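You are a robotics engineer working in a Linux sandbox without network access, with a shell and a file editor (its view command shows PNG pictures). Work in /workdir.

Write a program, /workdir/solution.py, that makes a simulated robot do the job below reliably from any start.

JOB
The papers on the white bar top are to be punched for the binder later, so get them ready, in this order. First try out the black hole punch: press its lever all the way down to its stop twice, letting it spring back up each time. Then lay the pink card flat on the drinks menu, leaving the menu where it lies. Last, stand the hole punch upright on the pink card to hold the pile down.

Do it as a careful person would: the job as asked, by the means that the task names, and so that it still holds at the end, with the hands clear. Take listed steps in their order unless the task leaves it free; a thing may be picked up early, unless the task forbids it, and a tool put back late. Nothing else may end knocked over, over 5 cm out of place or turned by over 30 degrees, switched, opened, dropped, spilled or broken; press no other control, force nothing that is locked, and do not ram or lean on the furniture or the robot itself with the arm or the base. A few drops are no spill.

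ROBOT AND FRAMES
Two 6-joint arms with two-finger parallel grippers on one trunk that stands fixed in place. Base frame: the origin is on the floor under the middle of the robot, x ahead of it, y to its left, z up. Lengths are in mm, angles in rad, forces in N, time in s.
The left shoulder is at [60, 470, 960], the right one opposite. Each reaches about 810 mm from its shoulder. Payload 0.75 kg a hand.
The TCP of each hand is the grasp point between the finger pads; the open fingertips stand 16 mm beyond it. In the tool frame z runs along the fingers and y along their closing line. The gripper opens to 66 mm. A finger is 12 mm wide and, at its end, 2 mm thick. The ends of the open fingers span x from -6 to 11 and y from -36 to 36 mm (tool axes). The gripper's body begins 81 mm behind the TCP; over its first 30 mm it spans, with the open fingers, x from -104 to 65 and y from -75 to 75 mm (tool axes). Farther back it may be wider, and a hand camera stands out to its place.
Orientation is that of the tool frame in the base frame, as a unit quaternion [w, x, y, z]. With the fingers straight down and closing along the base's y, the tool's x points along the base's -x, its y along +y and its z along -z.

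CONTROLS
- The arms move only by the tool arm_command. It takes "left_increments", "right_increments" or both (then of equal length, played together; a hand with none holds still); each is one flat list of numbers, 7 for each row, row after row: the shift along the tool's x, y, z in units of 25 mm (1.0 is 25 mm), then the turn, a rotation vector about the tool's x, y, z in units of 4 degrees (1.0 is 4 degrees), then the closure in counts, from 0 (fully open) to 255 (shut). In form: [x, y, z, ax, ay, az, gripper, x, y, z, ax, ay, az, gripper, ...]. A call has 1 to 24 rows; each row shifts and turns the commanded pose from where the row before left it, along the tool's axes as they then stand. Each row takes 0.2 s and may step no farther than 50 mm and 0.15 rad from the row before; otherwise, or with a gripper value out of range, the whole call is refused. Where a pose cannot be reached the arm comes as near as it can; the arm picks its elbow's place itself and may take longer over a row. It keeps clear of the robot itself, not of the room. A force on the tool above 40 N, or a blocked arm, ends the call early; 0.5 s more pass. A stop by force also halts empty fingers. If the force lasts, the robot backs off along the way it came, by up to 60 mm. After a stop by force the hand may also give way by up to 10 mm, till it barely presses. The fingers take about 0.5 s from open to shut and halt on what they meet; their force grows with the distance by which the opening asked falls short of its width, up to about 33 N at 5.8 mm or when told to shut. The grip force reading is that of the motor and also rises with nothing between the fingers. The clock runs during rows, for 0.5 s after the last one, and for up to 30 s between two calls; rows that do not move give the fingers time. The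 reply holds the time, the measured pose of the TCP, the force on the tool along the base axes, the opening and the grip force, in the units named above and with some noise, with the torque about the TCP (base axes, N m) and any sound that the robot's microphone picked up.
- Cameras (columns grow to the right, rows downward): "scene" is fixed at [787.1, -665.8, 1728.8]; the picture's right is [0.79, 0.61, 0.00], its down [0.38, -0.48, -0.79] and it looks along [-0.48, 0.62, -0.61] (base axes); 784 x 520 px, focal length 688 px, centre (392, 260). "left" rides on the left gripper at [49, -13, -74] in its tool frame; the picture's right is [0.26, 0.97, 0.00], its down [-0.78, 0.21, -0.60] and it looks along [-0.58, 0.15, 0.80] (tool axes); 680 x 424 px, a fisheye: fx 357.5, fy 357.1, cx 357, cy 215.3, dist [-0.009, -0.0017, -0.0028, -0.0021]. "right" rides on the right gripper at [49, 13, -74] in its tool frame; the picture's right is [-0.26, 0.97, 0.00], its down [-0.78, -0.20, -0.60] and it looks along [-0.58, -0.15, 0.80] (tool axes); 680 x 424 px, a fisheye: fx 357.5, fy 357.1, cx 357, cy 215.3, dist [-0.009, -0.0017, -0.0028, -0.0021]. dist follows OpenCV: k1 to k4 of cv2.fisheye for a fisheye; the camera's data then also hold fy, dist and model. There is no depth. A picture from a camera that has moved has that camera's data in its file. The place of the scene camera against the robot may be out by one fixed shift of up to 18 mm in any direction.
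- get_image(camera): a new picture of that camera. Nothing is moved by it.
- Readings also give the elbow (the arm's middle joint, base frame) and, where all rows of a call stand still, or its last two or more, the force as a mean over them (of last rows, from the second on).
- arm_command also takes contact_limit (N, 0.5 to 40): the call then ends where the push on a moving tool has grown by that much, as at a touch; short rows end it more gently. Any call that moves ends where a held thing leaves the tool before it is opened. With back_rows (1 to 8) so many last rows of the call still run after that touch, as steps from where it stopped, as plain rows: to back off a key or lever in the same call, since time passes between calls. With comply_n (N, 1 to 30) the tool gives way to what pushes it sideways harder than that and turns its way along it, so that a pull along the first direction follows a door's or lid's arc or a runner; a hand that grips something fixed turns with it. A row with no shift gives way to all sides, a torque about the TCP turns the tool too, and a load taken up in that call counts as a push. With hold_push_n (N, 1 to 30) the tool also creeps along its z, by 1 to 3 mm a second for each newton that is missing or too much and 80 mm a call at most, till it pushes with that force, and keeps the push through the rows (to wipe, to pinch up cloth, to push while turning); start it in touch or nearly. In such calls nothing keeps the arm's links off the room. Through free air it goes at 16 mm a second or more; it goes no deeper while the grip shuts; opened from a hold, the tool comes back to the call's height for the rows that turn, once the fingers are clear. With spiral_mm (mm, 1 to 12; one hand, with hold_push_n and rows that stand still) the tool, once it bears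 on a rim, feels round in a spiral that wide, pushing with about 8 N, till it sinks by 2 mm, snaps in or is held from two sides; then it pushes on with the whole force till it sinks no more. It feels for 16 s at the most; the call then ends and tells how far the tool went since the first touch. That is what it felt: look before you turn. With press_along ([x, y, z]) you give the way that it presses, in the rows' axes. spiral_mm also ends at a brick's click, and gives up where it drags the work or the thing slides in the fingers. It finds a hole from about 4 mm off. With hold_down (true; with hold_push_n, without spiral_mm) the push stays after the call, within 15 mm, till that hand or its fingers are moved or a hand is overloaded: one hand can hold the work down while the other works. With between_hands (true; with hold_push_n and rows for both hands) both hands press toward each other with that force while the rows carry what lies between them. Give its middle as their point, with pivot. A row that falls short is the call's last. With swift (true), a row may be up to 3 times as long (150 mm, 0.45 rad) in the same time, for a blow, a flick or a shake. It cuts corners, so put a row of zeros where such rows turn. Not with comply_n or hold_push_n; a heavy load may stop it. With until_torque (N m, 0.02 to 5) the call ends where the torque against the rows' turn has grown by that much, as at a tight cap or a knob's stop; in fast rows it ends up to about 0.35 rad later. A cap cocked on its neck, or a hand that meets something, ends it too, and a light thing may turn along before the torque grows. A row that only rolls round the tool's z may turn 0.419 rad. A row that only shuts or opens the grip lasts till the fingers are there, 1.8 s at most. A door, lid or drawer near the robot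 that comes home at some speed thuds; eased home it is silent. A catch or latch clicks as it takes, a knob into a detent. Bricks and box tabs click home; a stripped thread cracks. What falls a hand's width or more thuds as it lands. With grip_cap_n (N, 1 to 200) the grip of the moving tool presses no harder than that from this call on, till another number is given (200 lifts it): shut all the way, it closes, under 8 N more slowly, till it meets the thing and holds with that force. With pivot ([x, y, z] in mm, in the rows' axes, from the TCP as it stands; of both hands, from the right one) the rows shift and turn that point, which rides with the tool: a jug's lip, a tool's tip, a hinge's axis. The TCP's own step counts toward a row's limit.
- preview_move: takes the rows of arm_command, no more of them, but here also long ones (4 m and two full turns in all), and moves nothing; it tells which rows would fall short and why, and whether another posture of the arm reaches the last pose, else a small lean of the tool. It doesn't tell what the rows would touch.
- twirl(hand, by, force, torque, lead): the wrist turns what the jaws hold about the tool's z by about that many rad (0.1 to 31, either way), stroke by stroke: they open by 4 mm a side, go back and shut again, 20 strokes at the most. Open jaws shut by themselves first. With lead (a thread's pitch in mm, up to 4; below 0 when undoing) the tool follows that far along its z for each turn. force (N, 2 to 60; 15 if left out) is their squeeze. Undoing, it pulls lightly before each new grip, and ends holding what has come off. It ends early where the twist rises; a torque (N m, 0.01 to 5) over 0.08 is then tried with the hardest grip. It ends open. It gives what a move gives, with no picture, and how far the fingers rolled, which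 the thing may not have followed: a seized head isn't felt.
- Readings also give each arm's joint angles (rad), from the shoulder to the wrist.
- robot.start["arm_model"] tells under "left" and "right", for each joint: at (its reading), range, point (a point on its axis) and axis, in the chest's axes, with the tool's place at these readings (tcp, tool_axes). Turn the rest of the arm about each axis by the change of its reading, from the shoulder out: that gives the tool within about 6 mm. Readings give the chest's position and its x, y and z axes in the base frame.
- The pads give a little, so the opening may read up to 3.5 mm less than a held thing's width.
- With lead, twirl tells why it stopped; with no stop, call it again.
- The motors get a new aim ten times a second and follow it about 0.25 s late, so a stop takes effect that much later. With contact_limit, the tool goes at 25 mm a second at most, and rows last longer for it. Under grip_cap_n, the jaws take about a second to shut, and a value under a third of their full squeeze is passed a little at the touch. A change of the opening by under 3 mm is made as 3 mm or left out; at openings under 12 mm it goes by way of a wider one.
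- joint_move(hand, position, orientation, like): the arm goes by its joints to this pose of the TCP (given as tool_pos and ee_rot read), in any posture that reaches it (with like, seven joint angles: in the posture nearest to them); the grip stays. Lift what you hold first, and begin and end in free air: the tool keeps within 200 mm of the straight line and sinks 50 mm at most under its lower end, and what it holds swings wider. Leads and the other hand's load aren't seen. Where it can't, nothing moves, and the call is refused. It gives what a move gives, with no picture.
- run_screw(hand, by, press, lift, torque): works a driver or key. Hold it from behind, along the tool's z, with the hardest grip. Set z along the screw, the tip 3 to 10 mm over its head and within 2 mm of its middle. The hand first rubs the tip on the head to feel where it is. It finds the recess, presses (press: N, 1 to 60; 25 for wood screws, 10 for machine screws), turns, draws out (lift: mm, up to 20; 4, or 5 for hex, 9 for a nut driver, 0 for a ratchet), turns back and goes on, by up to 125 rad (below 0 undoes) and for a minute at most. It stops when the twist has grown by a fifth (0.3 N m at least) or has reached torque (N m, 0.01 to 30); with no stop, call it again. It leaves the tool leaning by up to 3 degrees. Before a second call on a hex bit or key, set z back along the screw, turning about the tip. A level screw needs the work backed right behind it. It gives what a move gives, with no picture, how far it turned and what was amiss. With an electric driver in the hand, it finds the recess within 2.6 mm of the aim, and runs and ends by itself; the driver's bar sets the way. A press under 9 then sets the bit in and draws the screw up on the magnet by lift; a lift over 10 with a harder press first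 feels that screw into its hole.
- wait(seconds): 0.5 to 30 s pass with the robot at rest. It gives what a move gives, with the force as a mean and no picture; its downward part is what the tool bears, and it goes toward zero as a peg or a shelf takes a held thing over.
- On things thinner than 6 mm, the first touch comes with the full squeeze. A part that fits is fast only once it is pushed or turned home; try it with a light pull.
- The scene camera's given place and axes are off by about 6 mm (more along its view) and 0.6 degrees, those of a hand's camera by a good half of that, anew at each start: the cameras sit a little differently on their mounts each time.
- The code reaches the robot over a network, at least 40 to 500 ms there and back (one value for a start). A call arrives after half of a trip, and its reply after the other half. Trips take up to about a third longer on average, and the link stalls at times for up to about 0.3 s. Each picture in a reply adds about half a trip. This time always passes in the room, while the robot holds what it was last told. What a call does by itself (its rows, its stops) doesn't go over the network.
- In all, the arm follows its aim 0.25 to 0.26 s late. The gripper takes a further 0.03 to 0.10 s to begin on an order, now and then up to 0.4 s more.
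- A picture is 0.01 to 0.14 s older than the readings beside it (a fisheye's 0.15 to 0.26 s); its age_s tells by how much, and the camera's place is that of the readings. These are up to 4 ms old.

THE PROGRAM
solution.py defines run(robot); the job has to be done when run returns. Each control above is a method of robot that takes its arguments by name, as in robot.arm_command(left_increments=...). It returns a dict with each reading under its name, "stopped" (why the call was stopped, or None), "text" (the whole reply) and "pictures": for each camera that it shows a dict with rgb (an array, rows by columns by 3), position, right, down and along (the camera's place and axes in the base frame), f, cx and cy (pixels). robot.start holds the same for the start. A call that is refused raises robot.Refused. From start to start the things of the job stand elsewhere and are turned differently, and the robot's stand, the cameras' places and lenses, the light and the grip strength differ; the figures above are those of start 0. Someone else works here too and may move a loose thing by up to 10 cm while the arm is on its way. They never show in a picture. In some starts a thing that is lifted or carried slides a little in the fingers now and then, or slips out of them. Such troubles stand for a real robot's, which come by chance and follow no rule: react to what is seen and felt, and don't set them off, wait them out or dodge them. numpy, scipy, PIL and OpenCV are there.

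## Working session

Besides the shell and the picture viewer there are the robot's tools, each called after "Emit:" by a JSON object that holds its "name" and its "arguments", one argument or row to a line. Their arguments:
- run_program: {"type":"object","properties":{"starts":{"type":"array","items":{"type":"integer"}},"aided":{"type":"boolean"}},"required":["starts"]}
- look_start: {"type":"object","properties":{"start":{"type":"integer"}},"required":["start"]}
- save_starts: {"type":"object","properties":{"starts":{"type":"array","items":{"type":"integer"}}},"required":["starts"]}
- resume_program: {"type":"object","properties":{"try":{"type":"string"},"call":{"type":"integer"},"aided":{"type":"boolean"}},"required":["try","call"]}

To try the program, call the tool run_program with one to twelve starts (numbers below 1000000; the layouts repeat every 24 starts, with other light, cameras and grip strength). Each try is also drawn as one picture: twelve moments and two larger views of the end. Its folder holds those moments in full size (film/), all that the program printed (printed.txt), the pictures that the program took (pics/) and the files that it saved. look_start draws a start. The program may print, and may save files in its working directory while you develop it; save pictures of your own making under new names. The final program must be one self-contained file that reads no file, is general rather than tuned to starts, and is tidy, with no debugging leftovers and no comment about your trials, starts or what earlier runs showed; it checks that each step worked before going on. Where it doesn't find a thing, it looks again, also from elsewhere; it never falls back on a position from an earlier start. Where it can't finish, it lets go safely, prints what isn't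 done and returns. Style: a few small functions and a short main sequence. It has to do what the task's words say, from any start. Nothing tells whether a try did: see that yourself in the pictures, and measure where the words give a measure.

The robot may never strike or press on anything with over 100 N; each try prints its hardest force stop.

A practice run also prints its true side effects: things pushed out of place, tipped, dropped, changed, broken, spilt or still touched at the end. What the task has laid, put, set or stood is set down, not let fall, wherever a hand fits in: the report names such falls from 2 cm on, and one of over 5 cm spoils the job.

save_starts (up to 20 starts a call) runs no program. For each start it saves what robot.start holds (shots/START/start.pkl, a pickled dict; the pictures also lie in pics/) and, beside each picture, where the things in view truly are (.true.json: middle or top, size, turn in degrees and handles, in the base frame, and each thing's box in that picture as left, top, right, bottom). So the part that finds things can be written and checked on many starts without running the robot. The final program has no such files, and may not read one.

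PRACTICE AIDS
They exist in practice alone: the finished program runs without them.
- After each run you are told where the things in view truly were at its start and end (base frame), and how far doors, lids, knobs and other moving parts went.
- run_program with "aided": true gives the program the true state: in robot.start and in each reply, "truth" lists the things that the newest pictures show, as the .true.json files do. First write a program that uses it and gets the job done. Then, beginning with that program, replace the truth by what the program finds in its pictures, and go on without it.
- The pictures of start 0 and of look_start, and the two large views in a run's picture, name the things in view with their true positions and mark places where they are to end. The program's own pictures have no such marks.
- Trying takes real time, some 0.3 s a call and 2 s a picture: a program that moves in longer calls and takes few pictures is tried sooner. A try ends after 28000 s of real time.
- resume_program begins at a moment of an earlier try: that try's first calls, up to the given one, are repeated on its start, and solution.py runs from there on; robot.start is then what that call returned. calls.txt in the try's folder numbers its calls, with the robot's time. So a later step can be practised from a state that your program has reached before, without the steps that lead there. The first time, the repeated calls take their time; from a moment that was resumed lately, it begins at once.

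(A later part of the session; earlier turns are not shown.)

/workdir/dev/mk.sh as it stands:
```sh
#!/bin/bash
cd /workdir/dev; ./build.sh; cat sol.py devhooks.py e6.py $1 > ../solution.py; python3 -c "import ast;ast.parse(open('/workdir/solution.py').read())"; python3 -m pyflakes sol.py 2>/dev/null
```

Emit:
{"name": "run_program", "arguments": {
  "starts": [108,109,110,111,112,113,114,115,116,117,118,119],
  "aided": false
}}

```text
start 108: the program ran to its end; ended at 275 s after 124 calls; force stops 0; side effects: none; picture: runs/022_start108/film.png
truly, at the start (base frame, mm): hole punch lever middle [498.0, 285.0, 1093.0], turned to -0.0 degrees (shut 0.0, open 16.0); booking card middle [396.0, -234.0, 1036.0], turned -157.0 degrees; laminated drinks menu middle [472.0, -43.0, 1036.0], turned -82.0 degrees; hole punch middle [508.0, 284.0, 1054.0], turned -95.0 degrees
truly, at the end (base frame, mm): hole punch lever middle [458.0, -46.0, 1096.0], turned to -0.0 degrees (shut 0.0, open 16.0); booking card middle [468.0, -50.0, 1037.0], turned -143.0 degrees; laminated drinks menu middle [472.0, -43.0, 1035.0], turned -82.0 degrees; hole punch middle [466.0, -52.0, 1057.0], turned -124.0 degrees
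truly, parts that move: hole punch lever turns from 0 (shut) to 16 (open) degrees: -0 at the start, -0 to 16 on the way, -0 at the end
All done.

start 109: the program ran to its end; ended at 412 s after 213 calls; force stops 0; side effects: none; picture: runs/022_start109/film.png
truly, at the start (base frame, mm): hole punch lever middle [427.0, 267.0, 1093.0], turned to -0.0 degrees (shut 0.0, open 16.0); booking card middle [597.0, -218.0, 1036.0], turned -66.0 degrees; laminated drinks menu middle [452.0, -28.0, 1036.0], turned -173.0 degrees; hole punch middle [426.0, 277.0, 1054.0], turned 7.0 degrees; tall glass middle [690.0, -464.0, 1110.0], turned 180.0 degrees
truly, at the end (base frame, mm): hole punch lever middle [445.0, -24.0, 1096.0], turned to -0.0 degrees (shut 0.0, open 16.0); booking card middle [462.0, -18.0, 1037.0], turned -66.0 degrees; laminated drinks menu middle [452.0, -28.0, 1035.0], turned -173.0 degrees; hole punch middle [454.0, -18.0, 1057.0], turned -58.0 degrees; tall glass middle [690.0, -464.0, 1110.0], turned 180.0 degrees
truly, parts that move: hole punch lever turns from 0 (shut) to 16 (open) degrees: -0 at the start, -0 to 16 on the way, -0 at the end
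All done.

start 110: the program ran to its end; ended at 359 s after 172 calls; force stops 0; side effects: none; picture: runs/022_start110/film.png
truly, at the start (base frame, mm): hole punch lever middle [542.0, 322.0, 1093.0], turned to -0.0 degrees (shut 0.0, open 16.0); booking card middle [523.0, -302.0, 1036.0], turned 151.0 degrees; laminated drinks menu middle [526.0, 9.0, 1036.0], turned -99.0 degrees; hole punch middle [539.0, 312.0, 1054.0], turned 165.0 degrees; tall glass middle [690.0, -417.0, 1110.0], turned 180.0 degrees
truly, at the end (base frame, mm): hole punch lever middle [521.0, 18.0, 1096.0], turned to -0.0 degrees (shut 0.0, open 16.0); booking card middle [518.0, 9.0, 1037.0], turned 173.0 degrees; laminated drinks menu middle [527.0, 10.0, 1035.0], turned -99.0 degrees; hole punch middle [520.0, 8.0, 1057.0], turned 174.0 degrees; tall glass middle [690.0, -417.0, 1110.0], turned 180.0 degrees
truly, parts that move: hole punch lever turns from 0 (shut) to 16 (open) degrees: -0 at the start, -0 to 16 on the way, -0 at the end
All done.

start 111: the program ran to its end; ended at 416 s after 213 calls; force stops 0; side effects: none; picture: runs/022_start111/film.png
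truly, at the start (base frame, mm): hole punch lever middle [602.0, 228.0, 1093.0], turned to -0.0 degrees (shut 0.0, open 16.0); booking card middle [546.0, -205.0, 1036.0], turned 74.0 degrees; laminated drinks menu middle [436.0, 19.0, 1036.0], turned -112.0 degrees; hole punch middle [592.0, 232.0, 1054.0], turned 69.0 degrees; tall glass middle [690.0, -398.0, 1110.0], turned 180.0 degrees
truly, at the end (base frame, mm): hole punch lever middle [428.0, 32.0, 1096.0], turned to -0.0 degrees (shut 0.0, open 16.0); booking card middle [426.0, 23.0, 1037.0], turned 145.0 degrees; laminated drinks menu middle [436.0, 19.0, 1035.0], turned -112.0 degrees; hole punch middle [423.0, 24.0, 1057.0], turned 145.0 degrees; tall glass middle [690.0, -398.0, 1110.0], turned 180.0 degrees
truly, parts that move: hole punch lever turns from 0 (shut) to 16 (open) degrees: -0 at the start, -0 to 16 on the way, -0 at the end
All done.

start 112: the program ran to its end; ended at 271 s after 137 calls; force stops 0; side effects: none; picture: runs/022_start112/film.png
truly, at the start (base frame, mm): hole punch lever middle [417.0, 230.0, 1093.0], turned to -0.0 degrees (shut 0.0, open 16.0); booking card middle [381.0, -305.0, 1036.0], turned -107.0 degrees; laminated drinks menu middle [465.0, -65.0, 1036.0], turned -76.0 degrees; hole punch middle [412.0, 221.0, 1054.0], turned 149.0 degrees; tall glass middle [690.0, -475.0, 1110.0], turned 180.0 degrees
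truly, at the end (base frame, mm): hole punch lever middle [464.0, -62.0, 1096.0], turned to -0.0 degrees (shut 0.0, open 16.0); booking card middle [464.0, -71.0, 1037.0], turned -73.0 degrees; laminated drinks menu middle [465.0, -65.0, 1035.0], turned -76.0 degrees; hole punch middle [462.0, -72.0, 1057.0], turned 167.0 degrees; tall glass middle [690.0, -475.0, 1110.0], turned 180.0 degrees
truly, parts that move: hole punch lever turns from 0 (shut) to 16 (open) degrees: -0 at the start, -0 to 16 on the way, -0 at the end
All done.

start 113: the program ran to its end; ended at 468 s after 217 calls; force stops 0; side effects: none; picture: runs/022_start113/film.png
truly, at the start (base frame, mm): hole punch lever middle [462.0, 122.0, 1093.0], turned to -0.0 degrees (shut 0.0, open 16.0); booking card middle [619.0, -206.0, 1036.0], turned -5.0 degrees; laminated drinks menu middle [510.0, -31.0, 1036.0], turned -92.0 degrees; hole punch middle [455.0, 130.0, 1054.0], turned 42.0 degrees; tall glass middle [730.0, -460.0, 1110.0], turned 180.0 degrees
truly, at the end (base frame, mm): hole punch lever middle [503.0, 150.0, 1093.0], turned to -0.0 degrees (shut 0.0, open 16.0); booking card middle [499.0, -34.0, 1037.0], turned 14.0 degrees; laminated drinks menu middle [510.0, -31.0, 1036.0], turned -92.0 degrees; hole punch middle [501.0, 160.0, 1054.0], turned 11.0 degrees
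truly, parts that move: hole punch lever turns from 0 (shut) to 16 (open) degrees: -0 at the start, -0 to 16 on the way, -0 at the end
Trying to stand the punch on the card: no way to get at the punch.
Trying to stand the punch on the card: no way to get at the punch.
Trying to stand the punch on the card: no way to get at the punch.
Trying to stand the punch on the card: no way to get at the punch.
Trying to stand the punch on the card: no way to get at the punch.
Trying to stand the punch on the card: no way to get at the punch.
Trying to stand the punch on the card: no way to get at the punch.
Not done: stand the punch on the card.

start 114: the program ran to its end; ended at 294 s after 160 calls; force stops 0; side effects: none; picture: runs/022_start114/film.png
truly, at the start (base frame, mm): hole punch lever middle [429.0, 247.0, 1093.0], turned to -0.0 degrees (shut 0.0, open 16.0); booking card middle [516.0, -125.0, 1036.0], turned -140.0 degrees; laminated drinks menu middle [582.0, 83.0, 1036.0], turned -103.0 degrees; hole punch middle [436.0, 255.0, 1054.0], turned -44.0 degrees
truly, at the end (base frame, mm): hole punch lever middle [563.0, 71.0, 1096.0], turned to -0.0 degrees (shut 0.0, open 16.0); booking card middle [575.0, 76.0, 1037.0], turned -127.0 degrees; laminated drinks menu middle [582.0, 83.0, 1035.0], turned -103.0 degrees; hole punch middle [573.0, 76.0, 1057.0], turned -66.0 degrees
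truly, parts that move: hole punch lever turns from 0 (shut) to 16 (open) degrees: -0 at the start, -0 to 16 on the way, -0 at the end
All done.

start 115: the program ran to its end; ended at 286 s after 169 calls; force stops 0; side effects: none; picture: runs/022_start115/film.png
truly, at the start (base frame, mm): hole punch lever middle [446.0, 264.0, 1093.0], turned to -0.0 degrees (shut 0.0, open 16.0); booking card middle [390.0, -238.0, 1036.0], turned -178.0 degrees; laminated drinks menu middle [544.0, 4.0, 1036.0], turned 169.0 degrees; hole punch middle [436.0, 261.0, 1054.0], turned 105.0 degrees; tall glass middle [690.0, -438.0, 1110.0], turned 180.0 degrees
truly, at the end (base frame, mm): hole punch lever middle [546.0, 24.0, 1096.0], turned to -0.0 degrees (shut 0.0, open 16.0); booking card middle [546.0, 13.0, 1037.0], turned -131.0 degrees; laminated drinks menu middle [544.0, 4.0, 1035.0], turned 169.0 degrees; hole punch middle [546.0, 13.0, 1057.0], turned 180.0 degrees; tall glass middle [690.0, -438.0, 1110.0], turned 180.0 degrees
truly, parts that move: hole punch lever turns from 0 (shut) to 16 (open) degrees: -0 at the start, -0 to 16 on the way, -0 at the end
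All done.

start 116: the program ran to its end; ended at 646 s after 345 calls; force stops 0; side effects: booking card tipped; booking card on the floor; booking card was dropped, not set down; booking card was let fall 103 cm into its place; picture: runs/022_start116/film.png
truly, at the start (base frame, mm): hole punch lever middle [494.0, 70.0, 1093.0], turned to -0.0 degrees (shut 0.0, open 16.0); booking card middle [409.0, -427.0, 1036.0], turned -29.0 degrees; laminated drinks menu middle [454.0, -253.0, 1036.0], turned -77.0 degrees; hole punch middle [484.0, 68.0, 1054.0], turned 100.0 degrees; tall glass middle [690.0, -592.0, 1110.0], turned 180.0 degrees
truly, at the end (base frame, mm): hole punch lever middle [494.0, 70.0, 1093.0], turned to -0.0 degrees (shut 0.0, open 16.0); booking card middle [333.0, -282.0, 1.0], turned -151.0 degrees; laminated drinks menu middle [454.0, -253.0, 1036.0], turned -77.0 degrees; hole punch middle [484.0, 68.0, 1054.0], turned 100.0 degrees; tall glass middle [690.0, -592.0, 1110.0], turned 180.0 degrees
truly, parts that move: hole punch lever turns from 0 (shut) to 16 (open) degrees: -0 at the start, -0 to 16 on the way, -0 at the end
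Trying to lay the card on the menu: cannot find the card.
Trying to find the things on the bar: cannot find the card.
Trying to find the things on the bar: cannot find the card.
Trying to find the things on the bar: cannot find the card.
Trying to find the things on the bar: cannot find the card.
Trying to find the things on the bar: cannot find the card.
Trying to find the things on the bar: cannot find the card.
Not done: find the things on the bar; lay the card on the menu; stand the punch on the card.

start 117: the program ran to its end; ended at 424 s after 189 calls; force stops 0; side effects: none; picture: runs/022_start117/film.png
truly, at the start (base frame, mm): hole punch lever middle [497.0, 60.0, 1093.0], turned to -0.0 degrees (shut 0.0, open 16.0); booking card middle [510.0, -362.0, 1036.0], turned 69.0 degrees; laminated drinks menu middle [523.0, -192.0, 1036.0], turned 84.0 degrees; hole punch middle [488.0, 54.0, 1054.0], turned 124.0 degrees
truly, at the end (base frame, mm): hole punch lever middle [542.0, -204.0, 1096.0], turned to -0.0 degrees (shut 0.0, open 16.0); booking card middle [540.0, -187.0, 1037.0], turned 84.0 degrees; laminated drinks menu middle [523.0, -191.0, 1035.0], turned 84.0 degrees; hole punch middle [535.0, -196.0, 1057.0], turned 41.0 degrees
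truly, parts that move: hole punch lever turns from 0 (shut) to 16 (open) degrees: -0 at the start, -0 to 16 on the way, -0 at the end
All done.

start 118: the program ran to its end; ended at 253 s after 153 calls; force stops 0; side effects: none; picture: runs/022_start118/film.png
truly, at the start (base frame, mm): hole punch lever middle [383.0, 158.0, 1093.0], turned to -0.0 degrees (shut 0.0, open 16.0); booking card middle [527.0, -256.0, 1036.0], turned -77.0 degrees; laminated drinks menu middle [509.0, -41.0, 1036.0], turned 88.0 degrees; hole punch middle [388.0, 167.0, 1054.0], turned -31.0 degrees; tall glass middle [648.0, -410.0, 1110.0], turned 180.0 degrees; tall glass middle [708.0, -490.0, 1110.0], turned 180.0 degrees; tall glass middle [728.0, -350.0, 1110.0], turned 180.0 degrees
truly, at the end (base frame, mm): hole punch lever middle [513.0, -46.0, 1096.0], turned to -0.0 degrees (shut 0.0, open 16.0); booking card middle [524.0, -39.0, 1037.0], turned -19.0 degrees; laminated drinks menu middle [509.0, -41.0, 1035.0], turned 88.0 degrees; hole punch middle [521.0, -40.0, 1057.0], turned -59.0 degrees; tall glass middle [648.0, -410.0, 1110.0], turned 180.0 degrees
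truly, parts that move: hole punch lever turns from 0 (shut) to 16 (open) degrees: -0 at the start, -0 to 16 on the way, -0 at the end
All done.

start 119: the program ran to its end; ended at 364 s after 183 calls; force stops 0; side effects: none; picture: runs/022_start119/film.png
truly, at the start (base frame, mm): hole punch lever middle [520.0, 75.0, 1093.0], turned to -0.0 degrees (shut 0.0, open 16.0); booking card middle [427.0, -440.0, 1036.0], turned -175.0 degrees; laminated drinks menu middle [393.0, -152.0, 1036.0], turned 168.0 degrees; hole punch middle [510.0, 74.0, 1054.0], turned 96.0 degrees; tall glass middle [690.0, -520.0, 1110.0], turned 180.0 degrees
truly, at the end (base frame, mm): hole punch lever middle [411.0, -137.0, 1096.0], turned to -0.0 degrees (shut 0.0, open 16.0); booking card middle [405.0, -148.0, 1037.0], turned -109.0 degrees; laminated drinks menu middle [393.0, -152.0, 1035.0], turned 168.0 degrees; hole punch middle [406.0, -146.0, 1057.0], turned 152.0 degrees; tall glass middle [690.0, -520.0, 1110.0], turned 180.0 degrees
truly, parts that move: hole punch lever turns from 0 (shut) to 16 (open) degrees: -0 at the start, -0 to 16 on the way, -0 at the end
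All done.
```

View /workdir/runs/022_start116/film.png

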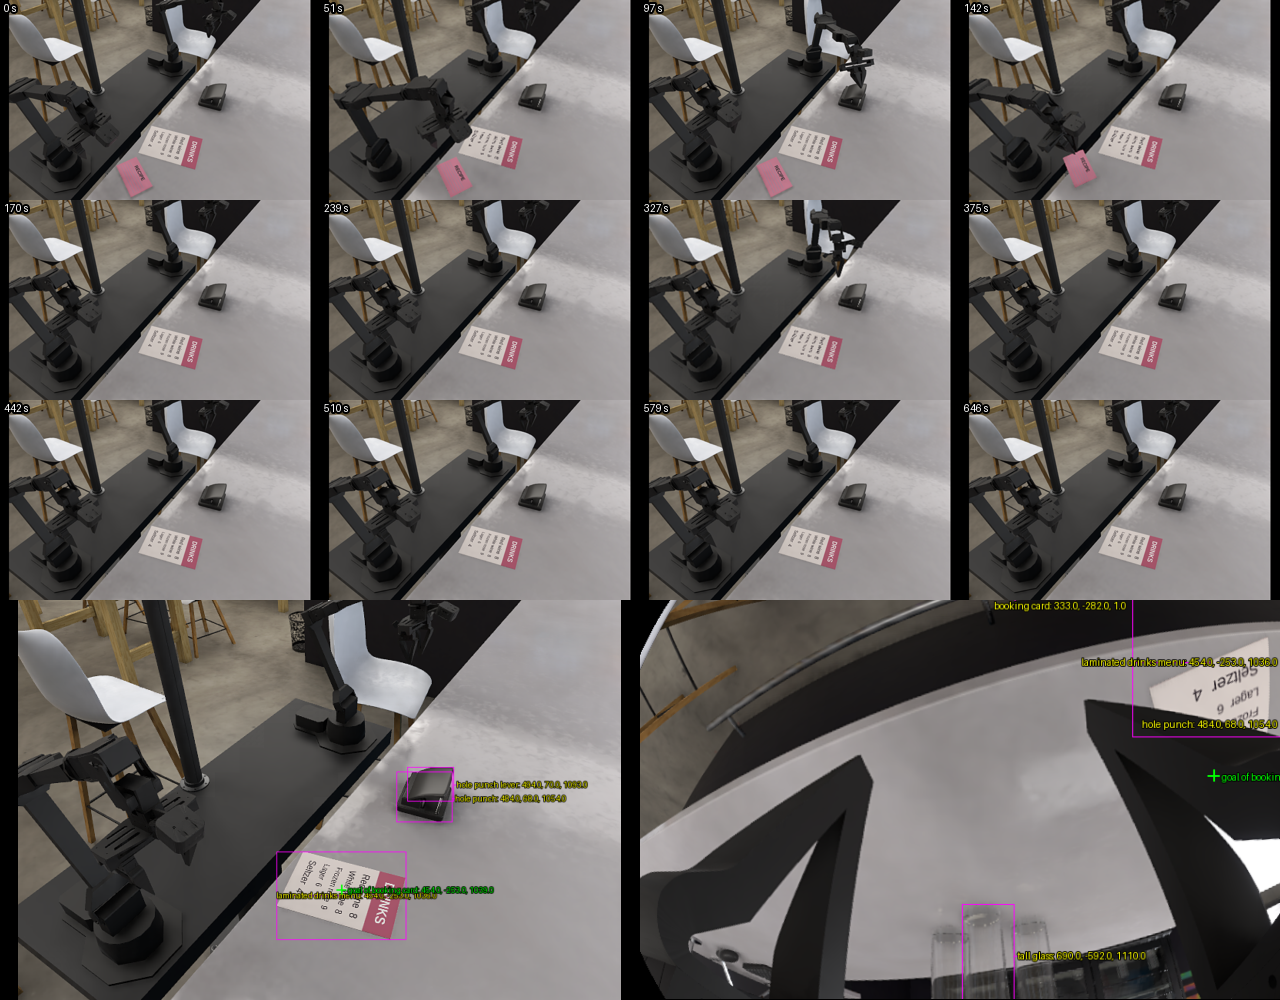

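View /workdir/runs/022_start113/film.png

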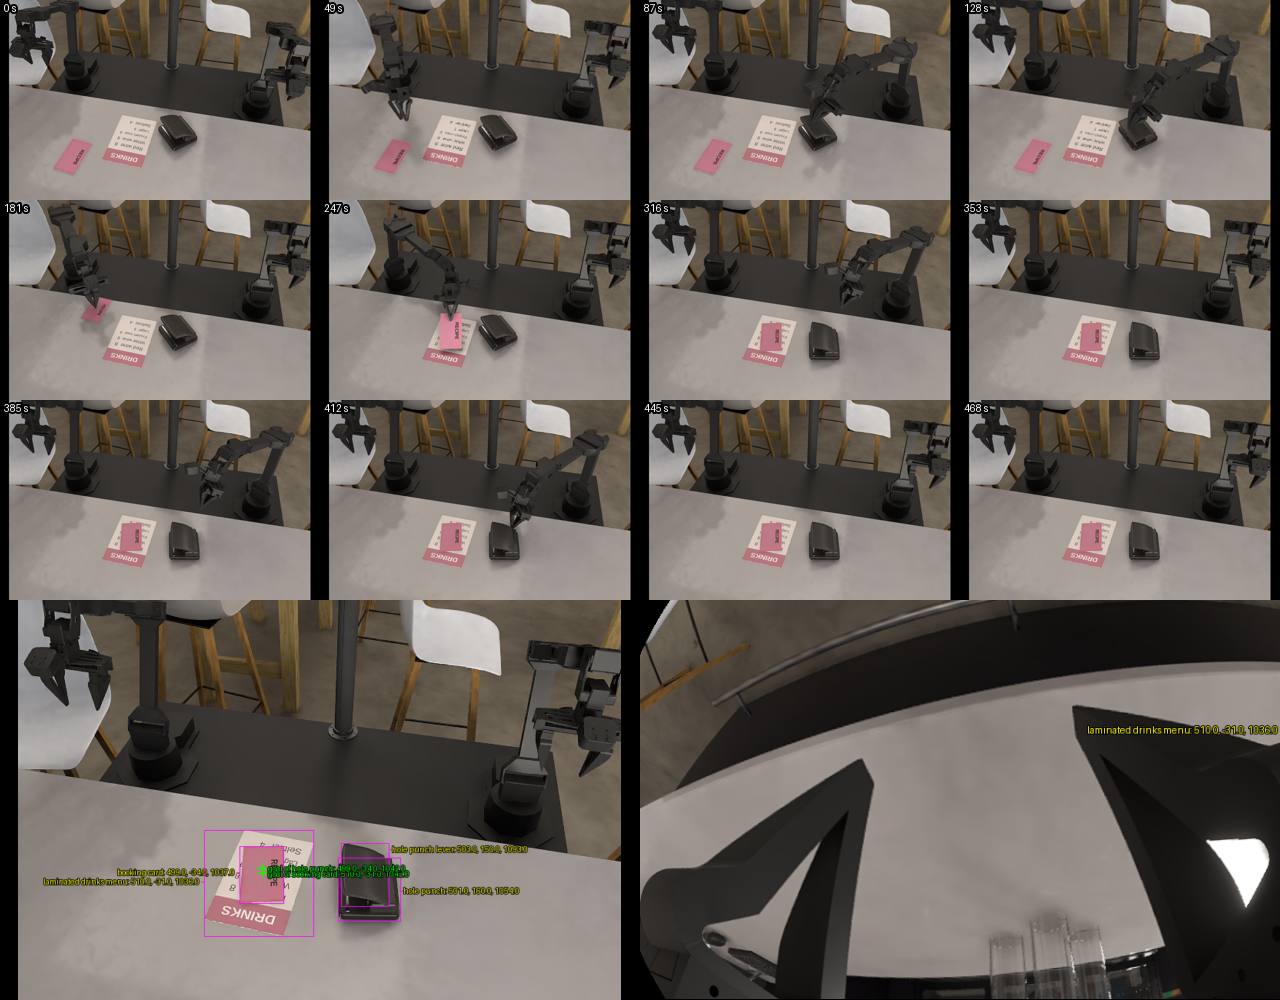

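```bash
cd /workdir/runs/022_start116; ls; ls pics | wc -l; ls film; sed -n 1,110p calls.txt | cut -c1-170; cat ../../dev/devhooks.py ../../dev/e6.py ../../dev/rp.py ../../dev/replay.py
```

```text
calls.txt
film
film.png
pics
printed.txt
solution.py
284
00_0s.png
01_51s.png
02_97s.png
03_142s.png
04_170s.png
05_239s.png
06_327s.png
07_375s.png
08_442s.png
09_510s.png
10_579s.png
11_646s.png
1 0.8 s joint_move
2 1.6 s joint_move
3 1.7 s get_image
4 4.2 s arm_command
5 4.2 s get_image
6 6.6 s arm_command
7 6.7 s get_image
8 12.7 s arm_command
9 14.7 s arm_command
10 14.7 s get_image
11 19.1 s arm_command
12 19.1 s get_image
13 23.9 s arm_command
14 23.9 s get_image
15 29.6 s arm_command
16 32.9 s arm_command
17 33.0 s get_image
18 38.7 s arm_command
19 40.5 s arm_command
20 44.7 s arm_command
21 44.8 s get_image
22 48.0 s arm_command
23 48.0 s get_image
24 51.1 s arm_command
25 51.1 s get_image
26 56.7 s arm_command
27 56.7 s get_image
28 62.5 s arm_command
29 65.3 s arm_command
30 69.3 s arm_command
31 69.4 s get_image
32 70.2 s get_image
33 72.5 s arm_command
34 73.2 s arm_command
35 74.0 s arm_command
36 74.1 s get_image
37 74.8 s get_image
38 76.5 s arm_command
39 77.3 s arm_command
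40 78.3 s arm_command
41 79.2 s arm_command
42 79.9 s arm_command
43 80.7 s arm_command
44 81.5 s arm_command
45 82.3 s arm_command
46 83.1 s arm_command
47 83.8 s arm_command
48 84.6 s arm_command
49 85.4 s arm_command
50 88.8 s arm_command
51 88.9 s get_image
52 89.6 s get_image
53 91.2 s arm_command
54 92.0 s arm_command
55 92.0 s get_image
56 92.9 s get_image
57 95.2 s arm_command
58 96.0 s arm_command
59 96.1 s get_image
60 96.6 s get_image
61 98.3 s arm_command
62 99.1 s arm_command
63 99.9 s arm_command
64 100.7 s arm_command
65 101.6 s arm_command
66 102.4 s arm_command
67 103.2 s arm_command
68 104.0 s arm_command
69 104.7 s arm_command
70 105.5 s arm_command
71 106.3 s arm_command
72 107.1 s arm_command
73 110.5 s arm_command
74 110.6 s get_image
75 111.3 s get_image
76 115.9 s arm_command
77 118.5 s arm_command
78 118.6 s get_image
79 118.9 s get_image
80 121.3 s arm_command
81 122.1 s arm_command
82 122.9 s arm_command
83 123.6 s arm_command
84 123.7 s get_image
85 124.0 s get_image
86 125.6 s arm_command
87 129.2 s arm_command
88 134.8 s arm_command
89 136.1 s arm_command
90 136.1 s get_image
91 142.2 s arm_command
92 143.3 s arm_command
93 143.4 s get_image
94 143.7 s get_image
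95 146.2 s arm_command
96 146.3 s get_image
97 146.4 s get_image
98 147.9 s arm_command
99 150.1 s arm_command
100 155.7 s arm_command
101 156.9 s arm_command
102 157.0 s get_image
103 157.3 s get_image
104 163.2 s arm_command
105 165.0 s arm_command
106 165.1 s get_image
107 165.4 s get_image
108 167.4 s arm_command
109 167.5 s get_image
110 167.7 s get_image

# ---- development hooks
import pickle,time as _time,traceback,sys as _sys
np.set_printoptions(suppress=True,linewidth=220,precision=1)
NAMES={'punch':'hole punch','card':'booking card','menu':'laminated drinks menu'}
class Spy:
    def __init__(s,r): s.r=r;s.start=r.start;s.Refused=r.Refused;s.log=[];s.truth={t['name']:t for t in r.start.get('truth',[])};s.n=0;s.t=r.start['time_s'];s.states=[]
    def __getattr__(s,n):
        def f(**k):
            out=getattr(s.r,n)(**k);s.n+=1;s.log.append((n,k,out));s.t=out.get('time_s',s.t)
            s.truth.update({t['name']:t for t in out.get('truth',[])})
            if out.get('stopped'): print('   !! stopped',s.n,out['stopped'],'|',out['text'][:200].replace('\n',' '))
            for key in out:
                if 'sound' in key and out[key]: print('   ~~ sound',s.n,out[key])
            return out
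        return f
def report(w,tag):
    T=w.robot.truth;o=[]
    for n in NAMES:
        if NAMES[n] in T and n in w.found:
            t=T[NAMES[n]];e=w[n]-[*t['centre'][:2],t['yaw']*DEG];e[2]=wrap(e[2],np.pi if n=='card' else 2*np.pi)/DEG;o.append(f'{n} err {e}')
        elif n in w.found: o.append(f'{n} {w[n]/[1,1,DEG]}')
    print(f'[{w.robot.n}] t={w.robot.t:.0f}',tag,*o,'bar',w['bar'][[0,2]]/[1,DEG],'lev',round(w.level,1))
def status(a,tag=''):
    w=a.world;r=w.readings;h=a.side
    print(f'[{w.robot.n}] t={r["time_s"]:.0f}',tag,h[0],'tip',a.tip-[0,0,w.level],'miss',a.tip-apply(a.pose,TIP),'dq',(w.reading(h)-a.goal)/DEG,'F',r[h+'_ft_force'],'w',r[h+'_width'],r[h+'_grasp_force'])
_see=World.see
def _see2(w,camera,*a,**k):
    w.robot.states.append((w.robot.n,camera,w.mean.copy(),w.cov.copy(),set(w.found),set(w.unsure),dict(w.held)))
    r=_see(w,camera,*a,**k);report(w,f'see {camera[0]} {"".join(x[0] for x in sorted(r))}');return r
World.see=_see2
def _traced(name):
    f=getattr(Arm,name)
    def g(a,*p,**k):
        try: return f(a,*p,**k)
        finally: status(a,'  '+name)
    setattr(Arm,name,g)
for _n in ('line','grip','travel'): _traced(_n)
import builtins as _b
_LOG=[]
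def print(*a,**k):
    line=' '.join(str(x) for x in a);_LOG.append(line)
    if line.startswith(('Trying','Not done','All done','   !!','   ~~','Traceback')): _b.print(line[:230])
def wrap_run(body):
    def run(robot):
        spy=Spy(robot)
        try: body(spy)
        except Exception: _b.print(traceback.format_exc())
        finally:
            pickle.dump((robot.start,spy.log,spy.states),open('log.pkl','wb'));open('trace.txt','w').write('\n'.join(_LOG)+'\n')
    return run
def _step(name):
    f=globals()[name]
    def g(w,*a,**k):
        print(f'== {name} t={w.robot.t:.0f} call {w.robot.n}')
        return f(w,*a,**k)
    globals()[name]=g
for _n in ('press_lever','slide_card','take','carry','push_punch','let_go','survey'): _step(_n)
run=wrap_run(run)
"""restore the world as it was before a logged see()"""
import pickle,types
from sol import *
import sol
np.set_printoptions(suppress=True,linewidth=200,precision=1)
NAMES={'punch':'hole punch','card':'booking card','menu':'laminated drinks menu'}
def load(run): return pickle.load(open(f'/workdir/runs/{run}/log.pkl','rb'))
def restore(data,call):
    s,log,states=data;st=[x for x in states if x[0]==call-1][0]
    w=World(types.SimpleNamespace(start=s,get_image=lambda camera: log[call-1][2],joint_move=lambda **k: s,Refused=KeyError))
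    w.mean,w.cov,w.found=st[2].copy(),st[3].copy(),set(st[4]);w.unsure=set()
    if len(st)>5: w.unsure,w.held=set(st[5]),dict(st[6])
    arms=[Arm(w,h) for h in SIDES]
    for n,k,r in log[:call-1]:
        if 'left_joint angles' in r and n!='get_image': w.readings=r
    for a in arms: a.goal=a.aim=w.reading(a.side)
    T={}
    for r in [s]+[x[2] for x in log[:call]]: T.update({t['name']:t for t in r.get('truth',[])})
    return w,arms,st[1],{n:np.array([*T[m]['centre'][:2],T[m]['yaw']*DEG]) for n,m in NAMES.items() if m in T}
import pickle,types,numpy as np
NAMES={'punch':'hole punch','card':'booking card','menu':'laminated drinks menu'}
def shots(run):
    """yields (camera,data,readings,truth dict)"""
    import os
    p=f'/workdir/runs/{run}'
    out=[]
    if os.path.exists(p+'/log.pkl'):
        s,log=pickle.load(open(p+'/log.pkl','rb'))[:2];T={t['name']:t for t in s.get('truth',[])};rd=s
        for c in ('scene',): out.append((c,s['pictures'][c],s,dict(T)))
        for n,k,r in log:
            T.update({t['name']:t for t in r.get('truth',[])})
            if n=='get_image': out.append((k['camera'],r['pictures'][k['camera']],rd,dict(T)))
            elif 'left_joint angles' in r: rd=r
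    else:
        from vis0 import truth
        s,rec=pickle.load(open(p+'/rec.pkl','rb'));T=truth(int(run.split('start')[1]))
        out.append(('scene',s['pictures']['scene'],s,T))
        for r in rec: out.append((r['hand'],r['pictures'][r['hand']],r['state'],T))
    return s,out
def place(T,n):
    t=T[NAMES[n]];return np.array([*t['centre'][:2],np.radians(t['yaw'])])
```

```bash
cd /workdir/runs/022_start116; ls pics | grep png | sed -n 22,44p | tr '\n' ' '; cat ../../dev/mont.py; cat pics/$(ls pics | grep json | sed -n 30p)
```

```text
068_scene.png 071_left.png 072_scene.png 088_left.png 089_scene.png 093_right.png 094_scene.png 099_right.png 100_scene.png 106_right.png 110_right.png 111_scene.png 113_right.png 114_scene.png 120_right.png 121_scene.png 124_right.png 125_scene.png 127_right.png 128_scene.png 130_scene.png 131_scene.png 132_scene.png import sys,cv2,numpy as np
def montage(paths,out,cols=3,scale=0.66,labels=None):
    ims=[]
    for k,p in enumerate(paths):
        im=cv2.imread(p) if isinstance(p,str) else p
        im=cv2.resize(im,None,fx=scale,fy=scale,interpolation=cv2.INTER_AREA if scale<1 else cv2.INTER_CUBIC)
        cv2.putText(im,str(labels[k] if labels else k),(5,18),0,0.6,(0,255,255),2)
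        ims.append(im)
    h=max(i.shape[0] for i in ims);w=max(i.shape[1] for i in ims)
    rows=(len(ims)+cols-1)//cols
    M=np.zeros((rows*h,cols*w,3),np.uint8)
    for k,i in enumerate(ims):
        M[k//cols*h:k//cols*h+i.shape[0],k%cols*w:k%cols*w+i.shape[1]]=i
    cv2.imwrite(out,M)
if __name__=='__main__':
    montage(sys.argv[4:],sys.argv[1],int(sys.argv[2]),float(sys.argv[3]),[p.split('/')[-1] for p in sys.argv[4:]])
{"position": [689.7, -729.3, 1741.2], "right": [0.8532, 0.5215, 0.0], "down": [0.3457, -0.5655, -0.7488], "along": [-0.3905, 0.6389, -0.6628], "f": 594.1, "cx": 392.0, "cy": 260.0, "age_s": 0.077}
```

```bash
cd /workdir/runs/022_start116/pics; python3 ../../../dev/mont.py /tmp/m.png 3 0.8 093_right.png 094_scene.png 099_right.png 106_right.png 110_right.png 111_scene.png 113_right.png 114_scene.png 120_right.png 121_scene.png 124_right.png 125_scene.png
```

```text
(no output)
```

View /tmp/m.png

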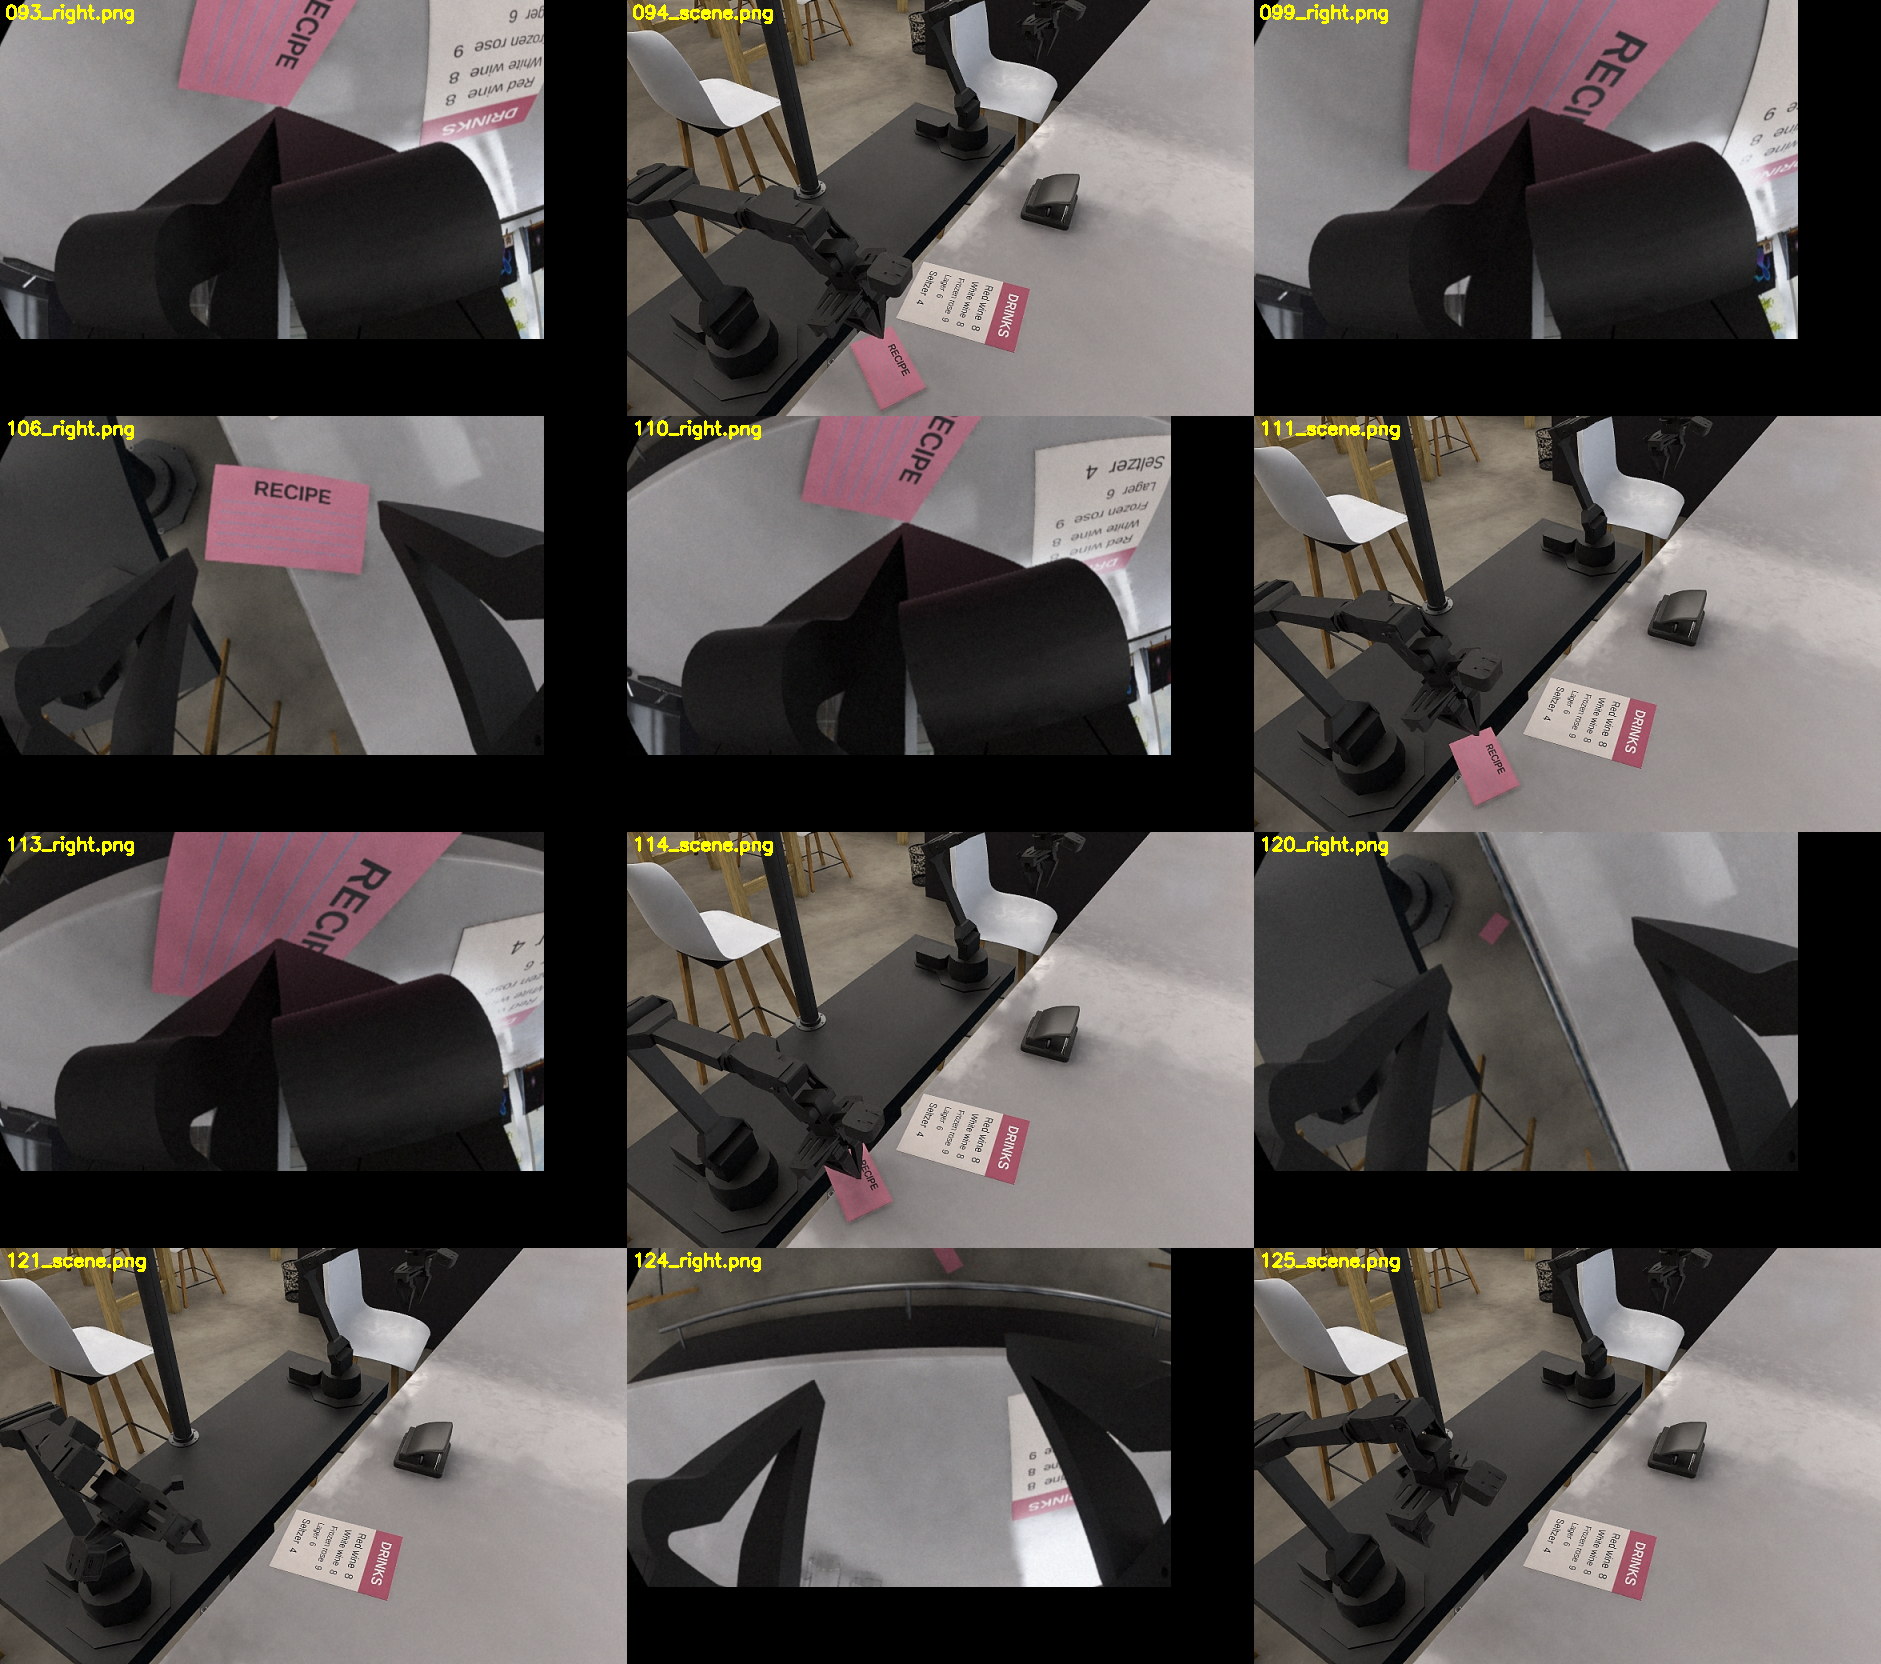

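```bash
cd /workdir/dev; sed -i 's/; python3 -m pyflakes sol.py 2>\/dev\/null/; python3 lint.py/' mk.sh; ./mk.sh; cat tr.sh
```

```text
unused globals []
unused attrs set()
#!/bin/bash
# usage: tr.sh run fromcall tocall
awk -v a=$2 -v b=$3 '{ if (match($0,/^\[[0-9]+\]/)) n=substr($0,2,RLENGTH-2)+0; if (n>=a && n<=b) print }' /workdir/runs/$1/trace.txt | sed -E 's/ +/ /g; s/\[ /[/g; s/bar \[[^]]*\] //; s/ err//g' | cut -c1-${4:-170}
```

Emit:
{"name": "run_program", "arguments": {
  "starts": [116,113],
  "aided": true
}}

```text
start 116: the program ran to its end; ended at 362 s after 196 calls; force stops 0; side effects: none; picture: runs/023_start116/film.png
truly, at the start (base frame, mm): hole punch lever middle [494.0, 70.0, 1093.0], turned to -0.0 degrees (shut 0.0, open 16.0); booking card middle [409.0, -427.0, 1036.0], turned -29.0 degrees; laminated drinks menu middle [454.0, -253.0, 1036.0], turned -77.0 degrees; hole punch middle [484.0, 68.0, 1054.0], turned 100.0 degrees; tall glass middle [690.0, -592.0, 1110.0], turned 180.0 degrees
truly, at the end (base frame, mm): hole punch lever middle [445.0, -267.0, 1096.0], turned to -0.0 degrees (shut 0.0, open 16.0); booking card middle [451.0, -255.0, 1037.0], turned 0.0 degrees; laminated drinks menu middle [454.0, -253.0, 1035.0], turned -77.0 degrees; hole punch middle [446.0, -256.0, 1057.0], turned -2.0 degrees; tall glass middle [690.0, -592.0, 1110.0], turned 180.0 degrees
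truly, parts that move: hole punch lever turns from 0 (shut) to 16 (open) degrees: -0 at the start, -0 to 16 on the way, -0 at the end
All done.

start 113: the program ran to its end; ended at 405 s after 186 calls; force stops 0; side effects: none; picture: runs/023_start113/film.png
truly, at the start (base frame, mm): hole punch lever middle [462.0, 122.0, 1093.0], turned to -0.0 degrees (shut 0.0, open 16.0); booking card middle [619.0, -206.0, 1036.0], turned -5.0 degrees; laminated drinks menu middle [510.0, -31.0, 1036.0], turned -92.0 degrees; hole punch middle [455.0, 130.0, 1054.0], turned 42.0 degrees; tall glass middle [730.0, -460.0, 1110.0], turned 180.0 degrees
truly, at the end (base frame, mm): hole punch lever middle [487.0, -36.0, 1096.0], turned to -0.0 degrees (shut 0.0, open 16.0); booking card middle [503.0, -37.0, 1037.0], turned 14.0 degrees; laminated drinks menu middle [510.0, -33.0, 1035.0], turned -92.0 degrees; hole punch middle [497.0, -32.0, 1057.0], turned -67.0 degrees
truly, parts that move: hole punch lever turns from 0 (shut) to 16 (open) degrees: -0 at the start, -0 to 16 on the way, -0 at the end
All done.
```

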